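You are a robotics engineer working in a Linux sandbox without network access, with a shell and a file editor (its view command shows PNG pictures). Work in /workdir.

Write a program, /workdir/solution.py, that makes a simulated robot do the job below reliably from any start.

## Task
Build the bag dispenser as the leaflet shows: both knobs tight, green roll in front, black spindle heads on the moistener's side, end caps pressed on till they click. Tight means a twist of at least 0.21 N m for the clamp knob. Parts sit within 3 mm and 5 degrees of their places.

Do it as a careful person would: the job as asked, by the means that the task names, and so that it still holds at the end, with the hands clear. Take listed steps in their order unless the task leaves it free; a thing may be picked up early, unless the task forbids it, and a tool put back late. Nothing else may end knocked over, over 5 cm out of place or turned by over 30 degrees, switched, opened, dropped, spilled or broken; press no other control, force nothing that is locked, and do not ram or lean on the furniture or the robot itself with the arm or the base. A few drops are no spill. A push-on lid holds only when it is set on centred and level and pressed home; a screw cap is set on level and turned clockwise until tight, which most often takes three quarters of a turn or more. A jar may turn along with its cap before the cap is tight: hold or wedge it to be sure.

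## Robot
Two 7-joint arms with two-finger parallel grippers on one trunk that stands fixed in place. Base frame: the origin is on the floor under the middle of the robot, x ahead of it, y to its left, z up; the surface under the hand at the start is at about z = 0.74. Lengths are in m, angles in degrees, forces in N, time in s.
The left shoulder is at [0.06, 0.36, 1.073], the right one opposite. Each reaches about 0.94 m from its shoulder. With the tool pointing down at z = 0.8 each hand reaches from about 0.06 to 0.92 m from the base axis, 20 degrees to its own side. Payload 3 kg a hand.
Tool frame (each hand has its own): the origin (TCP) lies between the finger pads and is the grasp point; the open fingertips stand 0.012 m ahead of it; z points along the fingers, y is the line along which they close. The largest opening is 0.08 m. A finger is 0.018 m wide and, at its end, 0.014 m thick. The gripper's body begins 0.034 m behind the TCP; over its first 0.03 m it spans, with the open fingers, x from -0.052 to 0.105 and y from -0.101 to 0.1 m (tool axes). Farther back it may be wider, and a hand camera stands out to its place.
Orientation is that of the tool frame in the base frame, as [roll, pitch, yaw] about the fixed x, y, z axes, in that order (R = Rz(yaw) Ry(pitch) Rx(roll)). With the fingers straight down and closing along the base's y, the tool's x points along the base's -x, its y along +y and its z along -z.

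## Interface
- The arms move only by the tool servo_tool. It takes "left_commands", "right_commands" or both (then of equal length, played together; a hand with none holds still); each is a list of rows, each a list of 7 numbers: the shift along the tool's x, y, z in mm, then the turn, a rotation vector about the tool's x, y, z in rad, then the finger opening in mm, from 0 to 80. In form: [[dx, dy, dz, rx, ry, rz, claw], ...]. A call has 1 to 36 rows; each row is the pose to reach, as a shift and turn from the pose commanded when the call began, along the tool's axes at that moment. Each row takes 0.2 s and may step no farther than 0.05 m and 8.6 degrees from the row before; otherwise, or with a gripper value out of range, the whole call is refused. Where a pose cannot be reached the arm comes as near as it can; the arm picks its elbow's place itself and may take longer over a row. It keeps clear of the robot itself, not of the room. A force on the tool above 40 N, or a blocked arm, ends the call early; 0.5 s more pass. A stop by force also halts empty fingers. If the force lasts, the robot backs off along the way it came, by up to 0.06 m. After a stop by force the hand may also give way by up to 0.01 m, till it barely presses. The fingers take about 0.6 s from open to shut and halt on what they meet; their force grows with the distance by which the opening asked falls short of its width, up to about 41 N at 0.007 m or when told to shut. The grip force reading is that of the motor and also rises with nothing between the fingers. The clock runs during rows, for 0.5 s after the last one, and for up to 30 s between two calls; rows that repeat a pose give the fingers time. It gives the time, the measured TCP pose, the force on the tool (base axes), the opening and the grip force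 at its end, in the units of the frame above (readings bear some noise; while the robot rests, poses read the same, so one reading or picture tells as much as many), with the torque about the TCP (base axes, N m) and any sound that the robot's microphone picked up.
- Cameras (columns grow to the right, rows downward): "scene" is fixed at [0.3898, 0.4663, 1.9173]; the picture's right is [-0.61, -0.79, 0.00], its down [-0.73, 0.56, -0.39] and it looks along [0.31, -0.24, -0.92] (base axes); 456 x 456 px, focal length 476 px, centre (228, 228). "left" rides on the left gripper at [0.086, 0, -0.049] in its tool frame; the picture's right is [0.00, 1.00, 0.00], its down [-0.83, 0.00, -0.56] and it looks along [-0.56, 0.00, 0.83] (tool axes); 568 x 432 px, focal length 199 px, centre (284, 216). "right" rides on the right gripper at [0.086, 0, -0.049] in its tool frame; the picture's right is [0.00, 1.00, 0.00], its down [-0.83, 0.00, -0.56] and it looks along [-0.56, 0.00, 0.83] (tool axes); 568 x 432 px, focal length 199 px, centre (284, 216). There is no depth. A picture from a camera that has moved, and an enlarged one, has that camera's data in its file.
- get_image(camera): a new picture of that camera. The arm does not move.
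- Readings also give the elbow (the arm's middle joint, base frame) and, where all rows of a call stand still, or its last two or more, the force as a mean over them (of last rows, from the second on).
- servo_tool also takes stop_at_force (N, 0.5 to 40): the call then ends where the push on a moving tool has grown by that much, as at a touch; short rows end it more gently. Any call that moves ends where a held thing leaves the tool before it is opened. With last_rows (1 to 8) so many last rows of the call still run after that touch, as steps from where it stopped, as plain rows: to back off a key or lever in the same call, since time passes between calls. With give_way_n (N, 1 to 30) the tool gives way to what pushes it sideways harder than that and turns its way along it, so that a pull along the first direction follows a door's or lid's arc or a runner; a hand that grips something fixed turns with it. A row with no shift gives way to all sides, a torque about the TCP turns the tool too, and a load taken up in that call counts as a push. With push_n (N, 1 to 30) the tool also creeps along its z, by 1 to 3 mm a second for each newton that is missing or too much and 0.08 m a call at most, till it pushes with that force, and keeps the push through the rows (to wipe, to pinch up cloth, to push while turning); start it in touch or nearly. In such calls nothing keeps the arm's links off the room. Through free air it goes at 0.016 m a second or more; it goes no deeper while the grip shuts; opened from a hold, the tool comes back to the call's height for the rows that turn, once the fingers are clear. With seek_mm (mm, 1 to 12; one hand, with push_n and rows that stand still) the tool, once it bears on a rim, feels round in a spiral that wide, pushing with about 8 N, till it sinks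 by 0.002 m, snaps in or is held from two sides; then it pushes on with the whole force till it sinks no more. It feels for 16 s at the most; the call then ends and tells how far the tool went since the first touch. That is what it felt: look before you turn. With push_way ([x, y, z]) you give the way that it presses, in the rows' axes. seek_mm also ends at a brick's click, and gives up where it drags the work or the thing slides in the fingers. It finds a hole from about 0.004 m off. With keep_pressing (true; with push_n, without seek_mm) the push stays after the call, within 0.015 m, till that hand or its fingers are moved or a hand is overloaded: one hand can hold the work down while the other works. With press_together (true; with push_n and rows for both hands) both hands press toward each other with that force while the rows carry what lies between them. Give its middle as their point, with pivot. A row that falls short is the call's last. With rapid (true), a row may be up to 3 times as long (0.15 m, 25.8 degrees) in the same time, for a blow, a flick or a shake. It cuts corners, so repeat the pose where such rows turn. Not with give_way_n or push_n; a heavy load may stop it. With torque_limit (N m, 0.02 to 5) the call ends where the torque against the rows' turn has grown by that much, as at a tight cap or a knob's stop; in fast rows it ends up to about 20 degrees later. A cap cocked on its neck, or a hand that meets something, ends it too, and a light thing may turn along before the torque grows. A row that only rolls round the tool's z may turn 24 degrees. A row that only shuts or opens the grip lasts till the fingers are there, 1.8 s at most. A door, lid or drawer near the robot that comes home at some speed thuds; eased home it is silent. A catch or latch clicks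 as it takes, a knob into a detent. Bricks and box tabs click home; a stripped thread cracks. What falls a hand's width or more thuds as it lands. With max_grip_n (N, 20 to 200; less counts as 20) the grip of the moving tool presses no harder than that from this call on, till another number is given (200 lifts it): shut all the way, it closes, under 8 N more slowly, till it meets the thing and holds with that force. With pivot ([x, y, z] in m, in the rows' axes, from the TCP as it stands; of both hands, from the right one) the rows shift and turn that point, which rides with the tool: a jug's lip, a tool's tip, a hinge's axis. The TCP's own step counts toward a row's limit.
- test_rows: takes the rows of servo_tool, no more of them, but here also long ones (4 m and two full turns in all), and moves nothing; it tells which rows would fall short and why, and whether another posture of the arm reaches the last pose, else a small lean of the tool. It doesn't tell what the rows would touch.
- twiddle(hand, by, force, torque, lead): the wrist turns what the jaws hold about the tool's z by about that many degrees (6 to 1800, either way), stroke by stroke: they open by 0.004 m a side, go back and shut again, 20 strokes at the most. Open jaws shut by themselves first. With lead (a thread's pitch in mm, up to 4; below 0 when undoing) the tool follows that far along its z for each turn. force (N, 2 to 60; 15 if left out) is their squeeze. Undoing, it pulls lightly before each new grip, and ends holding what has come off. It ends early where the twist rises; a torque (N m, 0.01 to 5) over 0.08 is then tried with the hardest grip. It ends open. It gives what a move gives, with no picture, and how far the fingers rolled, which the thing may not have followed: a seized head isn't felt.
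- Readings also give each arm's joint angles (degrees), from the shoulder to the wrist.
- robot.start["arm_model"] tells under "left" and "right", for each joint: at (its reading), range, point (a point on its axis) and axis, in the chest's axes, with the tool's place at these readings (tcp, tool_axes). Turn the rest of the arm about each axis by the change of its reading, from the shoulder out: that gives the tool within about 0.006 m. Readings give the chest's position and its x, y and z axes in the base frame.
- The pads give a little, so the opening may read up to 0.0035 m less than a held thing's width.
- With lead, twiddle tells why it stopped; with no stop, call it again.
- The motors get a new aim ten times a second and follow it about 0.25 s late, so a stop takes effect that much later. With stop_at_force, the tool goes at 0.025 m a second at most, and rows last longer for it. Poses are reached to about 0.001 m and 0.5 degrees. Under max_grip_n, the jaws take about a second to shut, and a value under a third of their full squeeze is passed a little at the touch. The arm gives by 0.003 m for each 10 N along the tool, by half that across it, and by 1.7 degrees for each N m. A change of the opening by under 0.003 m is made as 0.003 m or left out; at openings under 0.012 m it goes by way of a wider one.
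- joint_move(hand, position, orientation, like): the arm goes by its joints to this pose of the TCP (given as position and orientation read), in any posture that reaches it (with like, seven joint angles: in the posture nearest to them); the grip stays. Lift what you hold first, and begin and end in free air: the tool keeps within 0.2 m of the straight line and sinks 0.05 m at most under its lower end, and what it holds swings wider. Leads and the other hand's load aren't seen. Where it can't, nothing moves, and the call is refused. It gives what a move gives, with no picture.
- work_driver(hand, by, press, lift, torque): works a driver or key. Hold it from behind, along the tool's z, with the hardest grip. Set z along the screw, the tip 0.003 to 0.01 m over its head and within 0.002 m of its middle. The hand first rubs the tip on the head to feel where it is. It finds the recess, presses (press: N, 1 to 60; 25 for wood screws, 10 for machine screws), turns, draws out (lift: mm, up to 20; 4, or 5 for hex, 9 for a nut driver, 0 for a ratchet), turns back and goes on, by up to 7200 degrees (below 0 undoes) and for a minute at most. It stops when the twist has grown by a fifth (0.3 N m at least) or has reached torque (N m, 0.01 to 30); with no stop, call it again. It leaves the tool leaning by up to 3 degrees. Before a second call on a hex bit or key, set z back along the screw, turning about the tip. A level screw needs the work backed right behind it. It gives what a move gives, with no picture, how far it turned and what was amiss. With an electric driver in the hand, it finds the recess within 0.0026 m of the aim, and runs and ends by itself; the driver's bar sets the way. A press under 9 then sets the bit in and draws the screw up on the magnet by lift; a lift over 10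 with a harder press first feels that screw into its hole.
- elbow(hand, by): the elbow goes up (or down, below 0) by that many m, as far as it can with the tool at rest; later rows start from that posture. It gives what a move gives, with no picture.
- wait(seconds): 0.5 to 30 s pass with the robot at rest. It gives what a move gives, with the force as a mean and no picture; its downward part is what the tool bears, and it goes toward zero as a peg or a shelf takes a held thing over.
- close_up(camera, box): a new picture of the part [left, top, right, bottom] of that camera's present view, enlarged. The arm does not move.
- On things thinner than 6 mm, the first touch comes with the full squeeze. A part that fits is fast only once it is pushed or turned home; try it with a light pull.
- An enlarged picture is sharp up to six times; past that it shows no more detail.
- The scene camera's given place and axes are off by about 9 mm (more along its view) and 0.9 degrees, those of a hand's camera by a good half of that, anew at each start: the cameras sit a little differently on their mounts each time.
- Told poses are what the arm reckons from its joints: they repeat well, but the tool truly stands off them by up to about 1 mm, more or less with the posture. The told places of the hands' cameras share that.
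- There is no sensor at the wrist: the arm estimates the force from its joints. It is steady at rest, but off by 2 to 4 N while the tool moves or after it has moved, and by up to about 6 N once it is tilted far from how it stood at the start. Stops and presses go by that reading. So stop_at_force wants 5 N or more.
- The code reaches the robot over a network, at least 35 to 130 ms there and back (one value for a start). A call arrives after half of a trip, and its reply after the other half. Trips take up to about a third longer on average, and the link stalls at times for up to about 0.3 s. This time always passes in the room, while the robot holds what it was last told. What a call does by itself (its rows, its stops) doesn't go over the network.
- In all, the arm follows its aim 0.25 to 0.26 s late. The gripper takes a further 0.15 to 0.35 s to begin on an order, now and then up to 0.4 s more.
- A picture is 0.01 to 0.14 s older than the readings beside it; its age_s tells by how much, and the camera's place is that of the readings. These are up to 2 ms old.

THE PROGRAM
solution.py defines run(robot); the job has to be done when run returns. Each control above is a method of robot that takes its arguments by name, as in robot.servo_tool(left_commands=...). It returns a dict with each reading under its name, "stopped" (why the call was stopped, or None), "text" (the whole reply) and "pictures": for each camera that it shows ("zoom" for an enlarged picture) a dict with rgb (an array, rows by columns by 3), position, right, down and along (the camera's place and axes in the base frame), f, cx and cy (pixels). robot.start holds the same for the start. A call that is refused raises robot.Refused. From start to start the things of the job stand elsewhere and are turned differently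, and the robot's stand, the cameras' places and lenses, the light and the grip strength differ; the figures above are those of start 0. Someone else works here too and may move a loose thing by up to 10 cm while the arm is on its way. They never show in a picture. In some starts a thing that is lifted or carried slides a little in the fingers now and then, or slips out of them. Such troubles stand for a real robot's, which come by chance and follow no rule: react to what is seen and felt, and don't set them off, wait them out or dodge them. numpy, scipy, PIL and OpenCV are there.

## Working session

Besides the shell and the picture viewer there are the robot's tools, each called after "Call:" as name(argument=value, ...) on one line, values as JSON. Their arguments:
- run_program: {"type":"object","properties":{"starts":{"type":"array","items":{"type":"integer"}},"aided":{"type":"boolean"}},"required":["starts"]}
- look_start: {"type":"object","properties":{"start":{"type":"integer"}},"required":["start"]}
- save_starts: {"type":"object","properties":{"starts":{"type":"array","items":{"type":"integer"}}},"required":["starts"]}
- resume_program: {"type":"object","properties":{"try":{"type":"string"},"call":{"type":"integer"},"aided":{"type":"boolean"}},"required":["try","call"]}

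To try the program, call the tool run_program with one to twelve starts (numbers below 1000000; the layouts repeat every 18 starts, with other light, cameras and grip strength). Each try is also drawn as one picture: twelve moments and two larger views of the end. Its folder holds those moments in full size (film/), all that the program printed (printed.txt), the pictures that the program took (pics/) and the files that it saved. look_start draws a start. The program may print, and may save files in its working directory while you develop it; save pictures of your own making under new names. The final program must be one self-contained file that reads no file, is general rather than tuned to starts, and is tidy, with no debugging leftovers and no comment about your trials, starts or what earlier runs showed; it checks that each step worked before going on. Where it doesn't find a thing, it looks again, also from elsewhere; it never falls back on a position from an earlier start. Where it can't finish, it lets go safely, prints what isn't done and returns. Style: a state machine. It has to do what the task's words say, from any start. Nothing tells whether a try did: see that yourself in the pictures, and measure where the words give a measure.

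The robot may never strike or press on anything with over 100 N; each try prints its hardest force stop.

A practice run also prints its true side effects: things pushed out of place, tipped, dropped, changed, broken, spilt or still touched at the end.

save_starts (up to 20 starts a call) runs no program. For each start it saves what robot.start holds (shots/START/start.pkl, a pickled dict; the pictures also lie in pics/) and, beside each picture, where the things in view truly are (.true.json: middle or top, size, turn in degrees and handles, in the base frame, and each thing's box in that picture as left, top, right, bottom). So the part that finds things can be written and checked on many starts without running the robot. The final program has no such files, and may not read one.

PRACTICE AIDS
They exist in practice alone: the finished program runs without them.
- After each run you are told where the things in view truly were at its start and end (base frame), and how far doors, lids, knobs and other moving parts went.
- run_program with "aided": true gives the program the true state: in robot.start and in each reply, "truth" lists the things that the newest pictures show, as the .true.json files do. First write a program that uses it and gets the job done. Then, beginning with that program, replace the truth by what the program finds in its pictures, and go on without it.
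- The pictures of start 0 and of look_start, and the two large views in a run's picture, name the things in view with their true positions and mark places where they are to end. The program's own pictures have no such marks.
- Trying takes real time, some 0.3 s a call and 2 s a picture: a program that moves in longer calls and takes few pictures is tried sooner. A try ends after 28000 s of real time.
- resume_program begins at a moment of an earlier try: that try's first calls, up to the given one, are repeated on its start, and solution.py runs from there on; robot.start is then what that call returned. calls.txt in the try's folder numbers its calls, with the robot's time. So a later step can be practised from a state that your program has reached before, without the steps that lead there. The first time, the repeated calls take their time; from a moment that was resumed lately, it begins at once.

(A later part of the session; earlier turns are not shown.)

```bash
cd /workdir; ls runs | tail -15; wc -l src/*.py
```

```text
074_start170
074_start173
075_start173
076_start174
076_start175
076_start176
076_start177
076_start178
076_start179
077_start180
077_start181
077_start182
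077_start183
077_start184
077_start185
    95 src/a_core.py
   322 src/b_shape.py
   426 src/c_vision.py
   183 src/d_arm.py
   324 src/e_world.py
   383 src/f_handling.py
   190 src/g_base.py
   396 src/h_build.py
   172 src/i_job.py
  2491 total
```

```bash
cd /workdir; cat lg.sh; cat fin.sh; wc -l runs/077_start183/printed.txt; grep -n "in the left hand's way\|end cap\|not found" runs/077_start183/printed.txt | head -40
```

```text
#!/bin/bash
# lg.sh RUN_start from to [extra grep -v]
grep -v "SNAP\|stock\|mount \|trials\|servo_tool {} .*None\|${4:-zzzz}" runs/$1/log.txt | awk -v a=${2:-0} -v b=${3:-99999} '{c=substr($1,2)+0; if(c>=a&&c<=b)print}' | sed 's/  */ /g; s/stopped in row/row/; s/the force on the tool changed by as much as was asked.*/touch/; s/\[ /[/g' | cut -c1-${W:-170}
#!/bin/bash
for d in runs/$1_*; do echo -n "${d#*start}: "; grep -a "final\|cap True\|cap False" $d/log.txt | sed 's/^\[[^]]*\]//; s/final//; s/\(\.[0-9]\)[0-9]*/\1/g; s/ roll//; s/end //; s/ plate//; s/ bar//; s/  */ /g; s/\[ /[/g; s/ \]/]/g; s/ 0\.[0-9] \[/[/' | tr -d '\n'; echo; done
18 runs/077_start183/printed.txt
3:While trying to find all the parts: not found: knob.
4:While trying to find all the parts: not found: knob.
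8:While trying to press the end caps on: something is in the left hand's way.
9:While trying to press the end caps on: the end cap is not where it was thought to be.
10:While trying to press the end caps on: there is no place to which a hand can bring the end cap.
11:While trying to press the end caps on: there is no place to which a hand can bring the end cap.
12:While trying to press the end caps on: there is no place to which a hand can bring the end cap.
13:While trying to press the end caps on: there is no place to which a hand can bring the end cap.
14:While trying to press the end caps on: there is no place to which a hand can bring the end cap.
15:While trying to press the end caps on: there is no place to which a hand can bring the end cap.
16:While trying to press the end caps on: there is no place to which a hand can bring the end cap.
17:While trying to press the end caps on: there is no place to which a hand can bring the end cap.
18:Not done: press the end caps on; set the notice plate and the tongue bar in their notches; put the moistener in its ring; check the finished dispenser.
```

```bash
cd /workdir; cat runs/077_start183/printed.txt; grep -n "left hand's way" runs/077_start183/log.txt | head; W=200 ./lg.sh 077_start183 0 99999 | grep -n "cap" | head -60
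```

```text
While trying to set the cheeks on the base: the cheek has slipped in the fingers.
While trying to screw both knobs tight: the knob has slipped in the fingers.
While trying to find all the parts: not found: knob.
While trying to find all the parts: not found: knob.
While trying to hang the rolls on their spindles: the red roll has slipped in the fingers.
While trying to hang the rolls on their spindles: the green roll has slipped in the fingers.
While trying to hang the rolls on their spindles: the spindle has slipped in the fingers.
While trying to press the end caps on: something is in the left hand's way.
While trying to press the end caps on: the end cap is not where it was thought to be.
While trying to press the end caps on: there is no place to which a hand can bring the end cap.
While trying to press the end caps on: there is no place to which a hand can bring the end cap.
While trying to press the end caps on: there is no place to which a hand can bring the end cap.
While trying to press the end caps on: there is no place to which a hand can bring the end cap.
While trying to press the end caps on: there is no place to which a hand can bring the end cap.
While trying to press the end caps on: there is no place to which a hand can bring the end cap.
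While trying to press the end caps on: there is no place to which a hand can bring the end cap.
While trying to press the end caps on: there is no place to which a hand can bring the end cap.
Not done: press the end caps on; set the notice plate and the tongue bar in their notches; put the moistener in its ring; check the finished dispenser.
549:[927 2283s v266] TROUBLE CAPS something is in the left hand's way
214:[644 1716s v189] examine end cap 0.86 [677.6 405. 750.9] [0. 0.1 -76.9]
299:[887 2219s v254] take end cap left [676.7 406.3 756.5] [180. 0. 107.1] [705.5 150.7 800.4] [180. -0. 88.3]
300:[890 2228s v255] measure left end cap 0.86 [-0.7 0.8 0. ] [0. 0. -3.74]
302:[897 2240s v256] measure left end cap held 0.74 [-0.52 0.12 0.06] [0. -0.32 0.04]
305:[906 2257s v260] sight base 0.63 [-0.38 -0.46 0.03] [0.12 -0.04 -0.07] end cap 0.83 [-0.55 -0.05 0.25] [-0. 0.32 0.02]
306:[912 2263s v262] sight base 0.66 [0.2 -0.84 -0.45] [0.01 -0.09 -0.08] end cap 0.85 [-0. 0.02 0.06] [0. -0.13 0.08]
308:[917 2271s v262] cap [-3.64 0.31 0.82]
309:[921 2275s v264] sight base 0.78 [0.05 0.08 0.06] [0.08 -0.3 0.12] end cap 0.39 [0.51 -0.47 0.62] [0. -0.03 0.07]
310:[921 2275s v264] left end cap [0.74 -0.32 0.36]
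338:[980 2396s v280] sight base 0.81 [0.28 0.02 -0.15] [-0.03 -0.17 0.19] end cap 0.00 [0.43 -0.01 1.08] [0. 0.01 0.02]
339:[980 2396s v280] TROUBLE CAPS the end cap is not where it was thought to be
342:[1009 2484s v291] examine end cap 0.78 [732.6 196.1 758.9] [0.1 0.8 2.7]
348:[1009 2484s v291] TROUBLE CAPS there is no place to which a hand can bring the end cap
356:[1029 2559s v299] TROUBLE CAPS there is no place to which a hand can bring the end cap
364:[1047 2630s v307] TROUBLE CAPS there is no place to which a hand can bring the end cap
372:[1065 2701s v315] TROUBLE CAPS there is no place to which a hand can bring the end cap
380:[1083 2772s v323] TROUBLE CAPS there is no place to which a hand can bring the end cap
388:[1101 2843s v331] TROUBLE CAPS there is no place to which a hand can bring the end cap
396:[1119 2914s v339] TROUBLE CAPS there is no place to which a hand can bring the end cap
404:[1137 2985s v347] TROUBLE CAPS there is no place to which a hand can bring the end cap
```

```bash
cd /workdir; cat src/f_handling.py
```

```text
# ---------------------------------------------------------------- picking and placing

Grip = collections.namedtuple("Grip", "pose width spare cost")
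Plan = collections.namedtuple("Plan", "arm grip pick place")
HOVER = 0.065


def grips(points, closing, width, spare, tilts=(0, 12, -12, 25, -25, 40, -40), way=-Z, back=0.0):
    """Grips on points of a drawing, the first point being the best, with the camera on either side."""
    found = []
    for (rank, point), sign, tilt in itertools.product(enumerate(points), (1, -1), tilts):
        fingers = rot(closing, tilt) @ way
        axes = np.column_stack([np.cross(sign * closing, fingers), sign * closing, fingers])
        found.append(Grip(frame((point - back * fingers) * MM, axes), width * MM, spare * MM, 0.4 * rank))
    return found


def edge_grips(height):
    """Grips across a plate that lies flat, near one end and with the camera beyond that end."""
    return [grip for way, x in itertools.product((Y, -Y), (52, -52))
            for grip in grips([(x, 0, height / 2)], Z, height, min(12, 80 - height), (0, 15, -15), way, 9.8) if grip.pose[0, 0] * x > 0]


def wide_or_narrow(options, spare, cost):
    """Adds the same grips with less room to spare between the open fingers."""
    return options + [grip._replace(spare=spare * MM, cost=grip.cost + cost) for grip in options]


ANY_TILT = range(-180, 180, 15)
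ROLL_GRIPS = wide_or_narrow(grips([(0, 0, 5), (-20, 0, 5), (20, 0, 5)], Y, 51.6, 14, (0, 12, -12)), 6, 0.2)
GRIPS = {
    CHEEK: grips([(0, y, 75) for y in (0, 20, -20, 40, -40, 55, -55)], X, 5, 28),
    KNOB: grips([(0, 0, 30)], Y, 29.5, 16),
    SPINDLE: grips([(-13, 0, 6)], Y, 23.5, 14),
    RED_ROLL: ROLL_GRIPS,
    GREEN_ROLL: ROLL_GRIPS,
    CAP: grips([(-2, 0, 5)], Y, 22.4, 16) + [grip._replace(cost=1) for grip in grips([(0, 0, 5)], X, 20, 14)],
    NOTICE: wide_or_narrow(grips([(0, 0, 65), (30, 0, 65), (-30, 0, 65)], Y, 5, 40), 20, 1.5),
    TONGUE: wide_or_narrow(grips([(0, 0, 27.5), (30, 0, 30), (-30, 0, 30)], Y, 4.6, 28), 16, 1.5),
    MOISTENER: grips([(0, 0, 23)], Y, 40, 14),
}
RESCUE_GRIPS = {
    CHEEK: (grips([(60, y, 2.5) for y in (0, 22, -22)], Z, 5, 22, way=-X) + grips([(-8, y, 2.5) for y in (0, 22, -22)], Z, 5, 16, way=X, back=7)
            + grips([(0, y, 80) for y in (68, -68, 79, -79)], X, 5, 28, (0, 25, -25, 40, -40, 55, -55))),
    KNOB: grips([(0, 0, 24)], Y, 29.5, 14, ANY_TILT, back=6) + grips([(0, 0, 5)], Y, 17.8, 18, (120, 135, 150, -120, -135, -150), back=6),
    SPINDLE: grips([(-11, 0, 0)], Y, 23.5, 14, ANY_TILT, back=6) + grips([(x, 0, 0) for x in (25, 45, 65)], Y, 12, 14, back=7),
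    RED_ROLL: grips([(35, 0, 0)], Y, 51.6, 14, ANY_TILT, back=5) + grips([(-35, 0, 0)], Y, 51.6, 14, ANY_TILT, back=5),
    CAP: grips([(3, 0, 0)], Y, 22.4, 14, ANY_TILT, back=7) + grips([(-3, 0, 0)], Y, 22.4, 14, ANY_TILT, back=7),
    NOTICE: edge_grips(75),
    TONGUE: edge_grips(32),
    MOISTENER: grips([(0, 0, 16)], Y, 40, 14, ANY_TILT, back=6),
}
RESCUE_GRIPS[GREEN_ROLL] = RESCUE_GRIPS[RED_ROLL]
ROUND_ABOUT = {KNOB: Z, MOISTENER: Z, SPINDLE: X, CAP: X, RED_ROLL: X, GREEN_ROLL: X}
REVERSIBLE = (RED_ROLL, GREEN_ROLL, TONGUE)
THIN, SWINGS = 0.006, (10, -10, 20, -20, 30, -30, 38, -38)


def alike(kind, pose):
    """The poses in which a part looks and works the same."""
    axis, turns = ROUND_ABOUT.get(kind), [np.eye(3)]
    if axis is not None:
        across = np.cross(pose[2, :3], axis)
        level = np.degrees(np.arctan2(np.cross(Y, across) @ axis, across[1])) if np.linalg.norm(across) > 0.3 else 0.0
        turns = [rot(axis, level + angle) for angle in range(0, 360, 15)]
    if kind in REVERSIBLE:
        turns += [turn @ rot(Z, 180) for turn in turns]
    return [pose @ frame(axes=turn) for turn in turns]


def upright(part):
    return max(pose[2, 2] for pose in alike(part.kind, part.pose)) > 0.9


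def anyhow(tool):
    return True


class Handler(World):
    """Takes parts up, carries them and puts them down."""

    def ranked(self, arm, tools, extras=itertools.repeat(0.0)):
        """The tool poses that are in reach, cheapest first."""
        found = []
        for tool, extra in zip(tools, extras):
            if tool[2, 2] < -0.48:
                strain = arm.strain(tool)
                if strain < 1:
                    found.append((extra + np.linalg.norm(lean_of(tool)) / 35 + strain + abs(arm.turn_of(tool) - arm.middle_turn(tool)) / 500, tool))
        return sorted(found, key=lambda option: option[0])

    def first_clear(self, arm, options, opening, skip=(), least=1.5 * MM):
        """The cheapest option that the hand can come down to."""
        best = np.inf, None
        for cost, tool in options:
            if cost >= best[0]:
                break
            room = min(self.room(arm, tool @ drawn(0, 0, -back), opening, skip) for back in (0, 15, 35))
            cost += 60 * max(0.0, 0.005 - room)
            if room > least and cost < best[0] and arm.strain(tool @ drawn(0, 0, -HOVER / MM)) < 1:
                best = cost, tool
        return best

    def picks(self, arm, part, grip):
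        """The tool poses for a grip. A thin wall that stands free swings into fingers that come at it aslant, as far as the table lets it."""
        tools = [pose @ grip.pose for pose in alike(part.kind, part.pose)]
        costs = [0.0] * len(tools)
        if grip.width < THIN and part not in self.block.riders:
            for tool, swing in itertools.product(tuple(tools), SWINGS):
                swung = frame(tool[:3, 3], rot(unit(np.cross(tool[:3, 1], Z)), swing) @ tool[:3, :3])
                sunk = max(0.0, -part.shape.height(swung @ inv(grip.pose)))
                if sunk < 0.012:
                    tools.append(swung)
                    costs.append(abs(swing) / 40 + 20 * sunk)
        return self.ranked(arm, tools, costs)

    def yielding(self, part):
        """A roll next to a roll makes way for a finger that comes down between them."""
        rolls = self.loose(RED_ROLL) + self.loose(GREEN_ROLL)
        return [roll for roll in rolls if roll is not part] if part in rolls else []

    def choose(self, part, target, arms=None, options=None, needs=anyhow):
        """The best hand and grip with which a part can be taken from where it is and put at a target.

        A grip that has been tried again and again since the last part went on is given up for another.
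        """
        drafts = []
        for arm, grip in itertools.product(arms or self.arms, options or GRIPS[part.kind]):
            picks = self.picks(arm, part, grip)
            places = picks and self.ranked(arm, filter(needs, [pose @ grip.pose for pose in alike(part.kind, target)]))
            if places:
                cost = grip.cost + 0.5 * max(0, self.tried[arm, id(grip)] - 1)
                drafts.append((cost + picks[0][0] + places[0][0], cost, arm, grip, picks, places))
        best, yielding = (np.inf, None), self.yielding(part)
        for bound, own_cost, arm, grip, picks, places in sorted(drafts, key=lambda draft: draft[0]):
            if bound < best[0]:
                cost_there, place = self.first_clear(arm, places, grip.width + 0.004, [part], 0.5 * MM)
                if cost_there == np.inf:
                    continue
                cost_here, pick = self.first_clear(arm, picks, grip.width + grip.spare)
                if pick is None and yielding and grip.spare < 0.01:
                    picks = [(cost + 2, tool) for cost, tool in picks if self.room(arm, tool, 0.0, [part]) > 2 * MM]
                    cost_here, pick = self.first_clear(arm, picks, grip.width + grip.spare, yielding)
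                if own_cost + cost_here + cost_there < best[0]:
                    best = own_cost + cost_here + cost_there, Plan(arm, grip, pick, place)
        return best[1]

    def take(self, part, planner):
        """Takes up a part as a planner wants it, after a last look from above; gives the plan, if there is one."""
        for _ in range(3):
            plan, before = planner(), part.pose
            if not plan:
                return None
            log('take', part.kind.name, plan.arm.name, P(plan.pick), P(plan.place))  # DEV
            self.visit(plan.arm, plan.pick @ drawn(0, 0, -HOVER / MM), (plan.grip.width + plan.grip.spare) / MM)
            if not self.measure(plan.arm, part):
                break
            distance, angle = gap(before, part.pose)
            if distance < 0.008 and angle < 10:
                self.tried[plan.arm, id(plan.grip)] += 1
                self.grasp(part, plan.arm, plan.grip, part.pose @ inv(before) @ plan.pick)
                held_at = apply(inv(part.pose), plan.arm.pose[:3, 3])
                sunk = max(0.0, -part.shape.height(part.pose))
                plan.arm.move(shifted(plan.arm.pose, (0.035 + sunk) * Z), step=0.01)
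                self.check_load(plan.arm, ROUGH[1:] + FINE[2:])
                plan.arm.true_up(0.6 * apply(inv(plan.arm.pose) @ part.pose, held_at)[1] * (part.support > 0.4))
                return plan
        raise Lost(part)

    def grasp(self, part, arm, grip, tool):
        near = tool @ drawn(0, 0, -35)
        if arm.play(arm.between(arm.pose, near, 0.005) + arm.between(near, tool, 0.005), stop_at_force=15)["stopped"]:
            raise Lost(part)
        arm.settle(tool, 0.6 * MM)
        arm.set_claw(0)
        if not -0.005 < arm.opening - grip.width < 0.003:
            raise Lost(part)
        for carrier in self.things:
            carrier.riders = [rider for rider in carrier.riders if rider is not part]
        if part.holder:
            part.holder.let_go()
        arm.load, part.holder, arm.width = part, arm, arm.opening
        part.fast = False
        if grip.width < THIN:
            part.pose = arm.pose @ inv(grip.pose)

    def check_load(self, arm, spreads=ROUGH[3:] + FINE[2:]):
        """Measures how a part sits in the fingers."""
        if not self.measure(arm, arm.load, spreads):
            raise Lost(arm.load)

    def release(self, arm, spare=0.005):
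        """Opens a little and draws the hand back."""
        arm.set_claw((arm.opening + 2 * MM + spare) / MM)
        arm.let_go()
        back = arm.pose @ drawn(0, 0, -HOVER / MM)
        arm.play(arm.between(arm.pose, back, 0.015))
        if gap(arm.pose, back)[0] > HOVER / 2:
            raise Trouble(f"the {arm.name} hand cannot draw back")

    def tool_for(self, arm, target, like):
        """The tool pose nearest to a given one that puts the load at a target."""
        tool = min((pose @ inv(arm.load.pose) @ arm.pose for pose in alike(arm.load.kind, target)), key=lambda tool: gap(tool, like)[1])
        if gap(tool, like)[1] > 20 or self.room(arm, tool, arm.opening, [arm.load, arm.other.load]) < -3.5 * MM:
            raise Trouble(f"the {arm.load.kind.name} sits awry in the fingers")
        return tool

    def free_spots(self, part, pose, keep_off=(), margin=FAR):
        """Places on the table for a part, nearest first, away from all else and from the base's way."""
        here = pose[:2, 3]
        places = [np.array([x, y]) for x in np.arange(self.top.front + 0.05, 0.9, 0.025) for y in np.arange(-0.4, 0.56, 0.025)]
        for place in sorted(places, key=lambda place: np.linalg.norm(place - here)):
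            spot = shifted(pose, np.r_[place - here, 0])
            if (apply(spot, part.shape.cloud)[:, 0].min() > self.top.front + 0.025 and self.distance(part.shape, spot, [part]) >= margin
                    and all(clearance(part.shape, spot, *taken) >= margin for taken in keep_off)):
                yield spot

    def put_down(self, arm, spot, like, clear=0.005):
        """Sets the load down; from a height of clear on, it goes by touch."""
        part = arm.load
        self.visit(arm, shifted(self.tool_for(arm, spot, like), (clear + 0.02) * Z))
        self.measure(arm, part)
        above = shifted(self.tool_for(arm, spot, like), clear * Z)
        arm.move(above, step=0.01)
        arm.settle(above)
        arm.feel(-(clear + 1 * MM) * Z, 7)
        self.release(arm, 0.012)
        part.pose = spot
        self.settle(part, 0.02, 30)
        return self.measure(arm, part) or self.measure(arm, part, WIDE)

    def unload(self, arm):
        """Empties a hand: a plate goes back into its slot if it can, anything else onto a free spot of the table.

        A part that is caught in the dispenser is let go where it is.
        """
        part = arm.load
        if arm.feel(0.03 * Z, 15, 3 * MM)["stopped"]:
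            part.doubted = True
            return self.release(arm)
        poses = sorted((part.lying(rest) for rest, _ in part.kind.rests[:1] + part.kind.falls[:2]), key=lambda pose: gap(pose, part.pose)[1])
        poses.append(shifted(part.pose, -part.shape.height(part.pose) * Z))
        slots = [self.block.pose @ SLOTS[part.kind]] if part.kind in SLOTS else []
        for spot in itertools.chain(slots, *(self.free_spots(part, pose) for pose in poses)):
            tools = self.ranked(arm, [pose @ inv(part.pose) @ arm.pose for pose in alike(part.kind, spot)])
            _, tool = self.first_clear(arm, tools, arm.opening + 0.014, [part])
            if tool is not None:
                self.put_down(arm, spot, tool, 0.005 if spot[2, 3] < TABLE + 0.004 or not slots else 0.015)
                return
        raise Trouble(f"there is no place to put the {part.kind.name} down")

    def shift_to(self, part, spots):
        """Carries a part to the first of some spots that a hand can bring it to."""
        options = GRIPS[part.kind] if upright(part) else []
        if not self.lifts(part, options):
            options = options + [plan.grip for plan in self.rescues(part)]
        for spot in spots if options else ():
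            plan = self.take(part, lambda: self.choose(part, spot, options=options))
            if plan:
                if not self.put_down(plan.arm, spot, plan.place):
                    raise Lost(part)
                return
        raise Trouble(f"there is no place to which a hand can bring the {part.kind.name}")

    def spots_for(self, part, poses, planner):
        """Free spots, near some poses, from which a planner would know how to go on with a part."""
        spots = itertools.chain(*zip(*(itertools.islice(self.free_spots(part, pose), 0, 240, 3 + len(poses)) for pose in poses)))
        for spot in spots:
            lies, part.pose = part.pose, spot
            plan, part.pose = planner(), lies
            if plan:
                yield spot

    def relay(self, part, target, planner):
        """Puts a part down, turned like its target or as it is, where a planner can go on with it."""
        poses = [flat(*place[:2], heading(pose[:3, 0])) @ part.kind.rests[0][0]
                 for pose in (target, part.pose) for place in (target[:3, 3], (target[:3, 3] + part.middle) / 2)]
        self.shift_to(part, self.spots_for(part, poses, planner))

    def stand_up(self, part, target):
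        """Turns a fallen round part the right way up. One that is upside down or hemmed in is first laid elsewhere.

        A cap that stands on end is let go a little aslant, since no hand can lean far enough to lay it flat.
        """
        def righted():
            usual = flat(*part.middle[:2], heading(target[:3, 0])) @ part.kind.rests[0][0]
            return [usual @ frame(2.5 * MM * Z, rot(Y, tilt)) for tilt in (20, -20)] if part.kind is CAP else [usual]

        def planner():
            return any(self.choose(part, pose, options=RESCUE_GRIPS[part.kind]) for pose in righted())

        near = itertools.islice(self.spots_for(part, righted(), lambda: True), 20)
        laid = [part.lying(rest, turn) for rest, turns in part.kind.falls[:2] for turn in turns[::2]]
        self.shift_to(part, itertools.chain(near, self.spots_for(part, laid, planner)))

    def set_aside(self, part, keep_off):
        """Moves a part out of the base's way; on a crowded table it is turned, or put closer to other things."""
        poses = [part.turned(rot(Z, angle) @ part.pose[:3, :3]) for angle in (0, 45, -45, 90)]
        spots = [self.free_spots(part, pose, keep_off, margin) for margin in (FAR, FAR / 2) for pose in poses]
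        self.shift_to(part, itertools.chain(*(itertools.islice(some, 0, 40, 2) for some in spots)))

    def rescues(self, part):
        return self.lifts(part, RESCUE_GRIPS[part.kind])

    def lifts(self, part, options):
        """The ways in which a part can be lifted at all with some grips, the best first."""
        found = []
        for arm, grip in itertools.product(self.arms, options):
            cost, pick = self.first_clear(arm, self.picks(arm, part, grip), grip.width + grip.spare)
            if pick is not None:
                found.append((grip.cost + cost, Plan(arm, grip, pick, pick)))
        return [plan for _, plan in sorted(found, key=lambda option: option[0])]

    def meeting(self, giver, change, opening):
        """A pose for a laden hand at which the other, offset from it by a change, can take over; each leans to its own side."""
        down, across = unit(Z + change[:3, 2]), unit(Z - change[:3, 2])
        axes = np.column_stack([-Z, -giver.side * Y, -giver.side * X]) @ np.array([down, across, np.cross(down, across)])
        for height, y, x in itertools.product((0.11, 0.17, 0.24), (-0.15, 0.2, 0.03), (0.68, 0.6)):
            mine = frame((x, y, TABLE + height) - axes @ change[:3, 3] / 2, axes)
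            if (len(self.ranked(giver, [mine, mine @ drawn(0, 0, -65)]) + self.ranked(giver.other, [mine @ change, mine @ change @ drawn(0, 0, -130)])) == 4
                    and min(self.room_laden(giver, mine), self.room(giver.other, mine @ change, opening, [giver.load])) > 0.015):
                return mine
        return None

    def pass_on(self, giver, target):
        """Passes the load in mid-air to the other hand, in a grip in which it can go to a target; gives the plan."""
        taker, part, options = giver.other, giver.load, []
        for grip in GRIPS[part.kind]:
            places = self.ranked(taker, [pose @ grip.pose for pose in alike(part.kind, target)])
            cost, place = self.first_clear(taker, places, grip.width + 0.004, [part], 0.5 * MM)
            options += [(grip.cost + cost, grip, inv(giver.pose) @ part.pose @ drawn(0, 0, 0, turn) @ grip.pose, place)
                        for turn in ((0, 180) if part.kind in SLOTS else (0,))]
        for cost, grip, change, place in sorted(options, key=lambda option: option[0]):
            opening = grip.width + grip.spare
            if cost == np.inf or any(clearance(giver.hand(), np.eye(4), taker.hand(opening), change @ drawn(0, 0, -back)) < FAR for back in (0, 30)):
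                continue
            mine = self.meeting(giver, change, opening)
            if mine is not None:
                log('pass', part.kind.name, giver.name, P(mine), P(mine @ change))  # DEV
                on_part = inv(part.pose) @ giver.pose @ change
                self.park(taker)
                self.travel(giver, mine)
                self.check_load(giver)
                self.travel(taker, part.pose @ on_part @ drawn(0, 0, -130), opening / MM)
                self.grasp(part, taker, grip, part.pose @ on_part)
                self.release(giver, 0.01)
                self.park(giver)
                self.check_load(taker, ROUGH[1:] + FINE[2:])
                return Plan(taker, grip, None, place)
        raise Trouble(f"the {part.kind.name} cannot be passed from hand to hand")

    def drag_clear(self, part):
        """Presses shut fingers on a fallen plate that cannot be gripped, and draws it to where it can be."""
        flat_down = min((part.lying(frame(2.5 * MM * Z, rot(X, angle))) for angle in (90, -90)), key=lambda pose: gap(pose, part.pose)[1])
        for spot in self.spots_for(part, [flat_down], lambda: self.rescues(part)):
            way = (apply(spot, part.shape.middle) - part.middle) * (1, 1, 0)
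            for arm in sorted(self.arms, key=lambda arm: np.linalg.norm(part.middle - arm.shoulder)):
                tools = [posture(part.middle + 0.024 * Z, turn, lean * np.cross(unit((part.middle - arm.shoulder) * (1, 1, 0)), Z))
                         for turn, lean in itertools.product(CLOCK, (0, 15, 30))]
                tools = [tool for tool in tools if all(self.room(arm, shifted(tool, k * way / 3), 0.0, [part]) > 0.012 for k in (1, 2, 3))]
                _, tool = self.first_clear(arm, self.ranked(arm, tools), 0.0, [part], 0.012)
                if tool is not None and arm.strain(shifted(tool, way)) < 1:
                    log('drag', part.kind.name, P(tool), way)  # DEV
                    self.visit(arm, shifted(tool, 0.03 * Z), 0)
                    arm.feel(-0.045 * Z, 7)
                    arm.play(arm.between(arm.pose, shifted(arm.pose, way), 0.005), push_n=9, push_way=(-arm.pose[2, :3]).tolist())
                    arm.move(shifted(arm.pose, 0.05 * Z), step=0.01)
                    part.pose = spot
                    if not self.measure(arm, part, WIDE):
                        raise Lost(part)
                    return
        raise Trouble(f"the {part.kind.name} lies where no hand can get it")

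    def bring(self, part, target, planner):
        """Works a part that no hand can take straight to a target nearer to it; gives a plan once it is in the right hand."""
        if upright(part):
            return self.relay(part, target, planner)
        if part.kind in ROUND_ABOUT:
            return self.stand_up(part, target)
        plan = self.take(part, lambda: next(iter(self.rescues(part)), None))
        return self.pass_on(plan.arm, target) if plan else self.drag_clear(part)
```

```bash
cd /workdir; W=200 ./lg.sh 077_start183 895 1012 | head -70
```

```text
[897 2240s v256] measure left end cap held 0.74 [-0.52 0.12 0.06] [0. -0.32 0.04]
[902 2253s v258] sight base 0.74 [0.34 0.48 0.13] [0.08 -0.05 -0.26]
[904 2257s v258] right servo_tool {'stop_at_force': 6} [700.8 -23.4 798.1] [-179.9 0.1 -92. ] F [1.1 -0.1 1.2] M [0.17 0.19 0.15] w 0.0 32.4 | row 6 (right hand): touch
[906 2257s v260] sight base 0.63 [-0.38 -0.46 0.03] [0.12 -0.04 -0.07] end cap 0.83 [-0.55 -0.05 0.25] [-0. 0.32 0.02]
[912 2263s v262] sight base 0.66 [0.2 -0.84 -0.45] [0.01 -0.09 -0.08] end cap 0.85 [-0. 0.02 0.06] [0. -0.13 0.08]
[917 2271s v262] left servo_tool {'stop_at_force': 8} [705.7 152.9 800.2] [-179.6 0.3 88.2] F [-0.2 2.3 3. ] M [-0.3 0.1 -0.02] w 21.6 42.2 | row 12 (left hand): touch
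[917 2271s v262] cap [-3.64 0.31 0.82]
[921 2275s v264] sight base 0.78 [0.05 0.08 0.06] [0.08 -0.3 0.12] end cap 0.39 [0.51 -0.47 0.62] [0. -0.03 0.07]
[921 2275s v264] left end cap [0.74 -0.32 0.36]
[925 2279s v266] sight base 0.71 [0.1 0.18 -0.08] [-0.04 -0.08 -0.12]
[926 2281s v266] missed [0.1 -0.04 -11.04] [-0.04 -0.12 0.16] chest axes: [[1.0, 0.0001, 0.0007], [-0.0001, 1.0, 0.0001], [-0.0007, -0.0001, 1.0]]
[927 2283s v266] TROUBLE CAPS something is in the left hand's way
[927 2283s v266] STATE RECOVER
[933 2300s v266] STATE SURVEY
[950 2337s v274] STATE BASE
[950 2337s v274] STATE CHEEKS
[950 2337s v274] STATE KNOBS
[950 2337s v274] STATE ROLLS
[950 2337s v274] STATE CAPS
[954 2362s v276] sight base 0.77 [-0.27 0.25 -0.22] [0.09 -0.01 -0.09]
[956 2367s v276] right servo_tool {'stop_at_force': 6} [700.2 -23.5 797.9] [-179.9 0.1 -92.2] F [1. -7.6 4. ] M [0.21 0.29 0.04] w 0.0 32.5 | None {}
[960 2371s v278] sight base 0.76 [-0.42 -1.11 -0.2 ] [0.01 -0.04 -0.21]
[962 2376s v278] left servo_tool {'stop_at_force': 6} [705.7 167.1 797.5] [179.9 -0.1 87.7] F [1. 1.6 1.9] M [-0.15 0.23 0.25] w 0.0 33.0 | None {}
[963 2377s v278] squeeze 8 [1.2 1.6 1.3] [-0.6 -8.3 3.2] [-93.45 35.51 57.97] [94.9 38.22 58.12]
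[964 2378s v278] squeeze 14 [1.9 1.1 0.7] [0.6 -11.1 1.9] [-89.66 36.07 58.06] [94.9 38.22 58.22]
[965 2380s v278] squeeze 19 [1.3 10. 1.5] [-2.9 -15.7 1.9] [-89.5 36.88 58.26] [94.58 38.7 58.72]
[966 2381s v278] squeeze 23 [-1.5 17.3 1.6] [-3.6 -21.2 1.8] [-89.5 36.88 58.26] [94.58 38.7 58.82]
[967 2382s v278] squeeze 26 [-0.2 20.9 1.7] [-1.4 -22.4 2.4] [-89.4 36.98 58.26] [94.97 38.92 59.22]
[968 2384s v278] squeeze 29 [0.2 24.1 1.1] [-2.8 -26.4 2.5] [-89.41 37.28 58.66] [94.97 38.92 59.32]
[969 2385s v278] squeeze 32 [0.1 29.6 1.6] [-3.6 -30.2 1.5] [-89.41 37.28 58.66] [94.98 38.82 59.32]
[970 2386s v278] squeeze 34 [2.2 30.3 0.2] [-4.1 -32.4 2. ] [-89.4 37.08 58.46] [94.97 38.92 59.32]
[971 2387s v278] squeeze 36 [2.5 33.3 -0.3] [-3.1 -34.2 1.1] [-89.41 37.28 58.56] [94.6 38.3 59.92]
[972 2389s v278] squeeze 38 [1.4 35.4 0.1] [-1.6 -35.8 0.3] [-89.41 37.28 58.56] [94.6 38.2 60.12]
[973 2390s v278] squeeze 40 [0.7 37.2 0.4] [-2.3 -39.4 0.9] [-89.42 37.38 58.66] [94.6 38.2 60.12]
[974 2391s v278] left servo_tool {} [707.5 160.7 798.4] [-179.6 -0.7 88.5] F [0.9 2. 2.1] M [-0.12 0.1 0.17] w 0.0 32.0 | row 3 (right hand): the force on the tool passed its limit at 41 N (the readin
[974 2391s v278] squeeze 44 [0.9 2. 2.1] [2.9 -3.5 0.7] [-89.52 37.37 58.66] [94.69 38.41 60.22]
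[980 2396s v280] sight base 0.81 [0.28 0.02 -0.15] [-0.03 -0.17 0.19] end cap 0.00 [0.43 -0.01 1.08] [0. 0.01 0.02]
[980 2396s v280] TROUBLE CAPS the end cap is not where it was thought to be
[980 2396s v280] STATE RECOVER
[986 2415s v280] STATE SURVEY
[1009 2484s v291] examine end cap 0.78 [732.6 196.1 758.9] [0.1 0.8 2.7]
[1009 2484s v291] STATE BASE
[1009 2484s v291] STATE CHEEKS
[1009 2484s v291] STATE KNOBS
[1009 2484s v291] STATE ROLLS
[1009 2484s v291] STATE CAPS
[1009 2484s v291] TROUBLE CAPS there is no place to which a hand can bring the end cap
[1009 2484s v291] STATE RECOVER
[1012 2522s v291] STATE SURVEY
```

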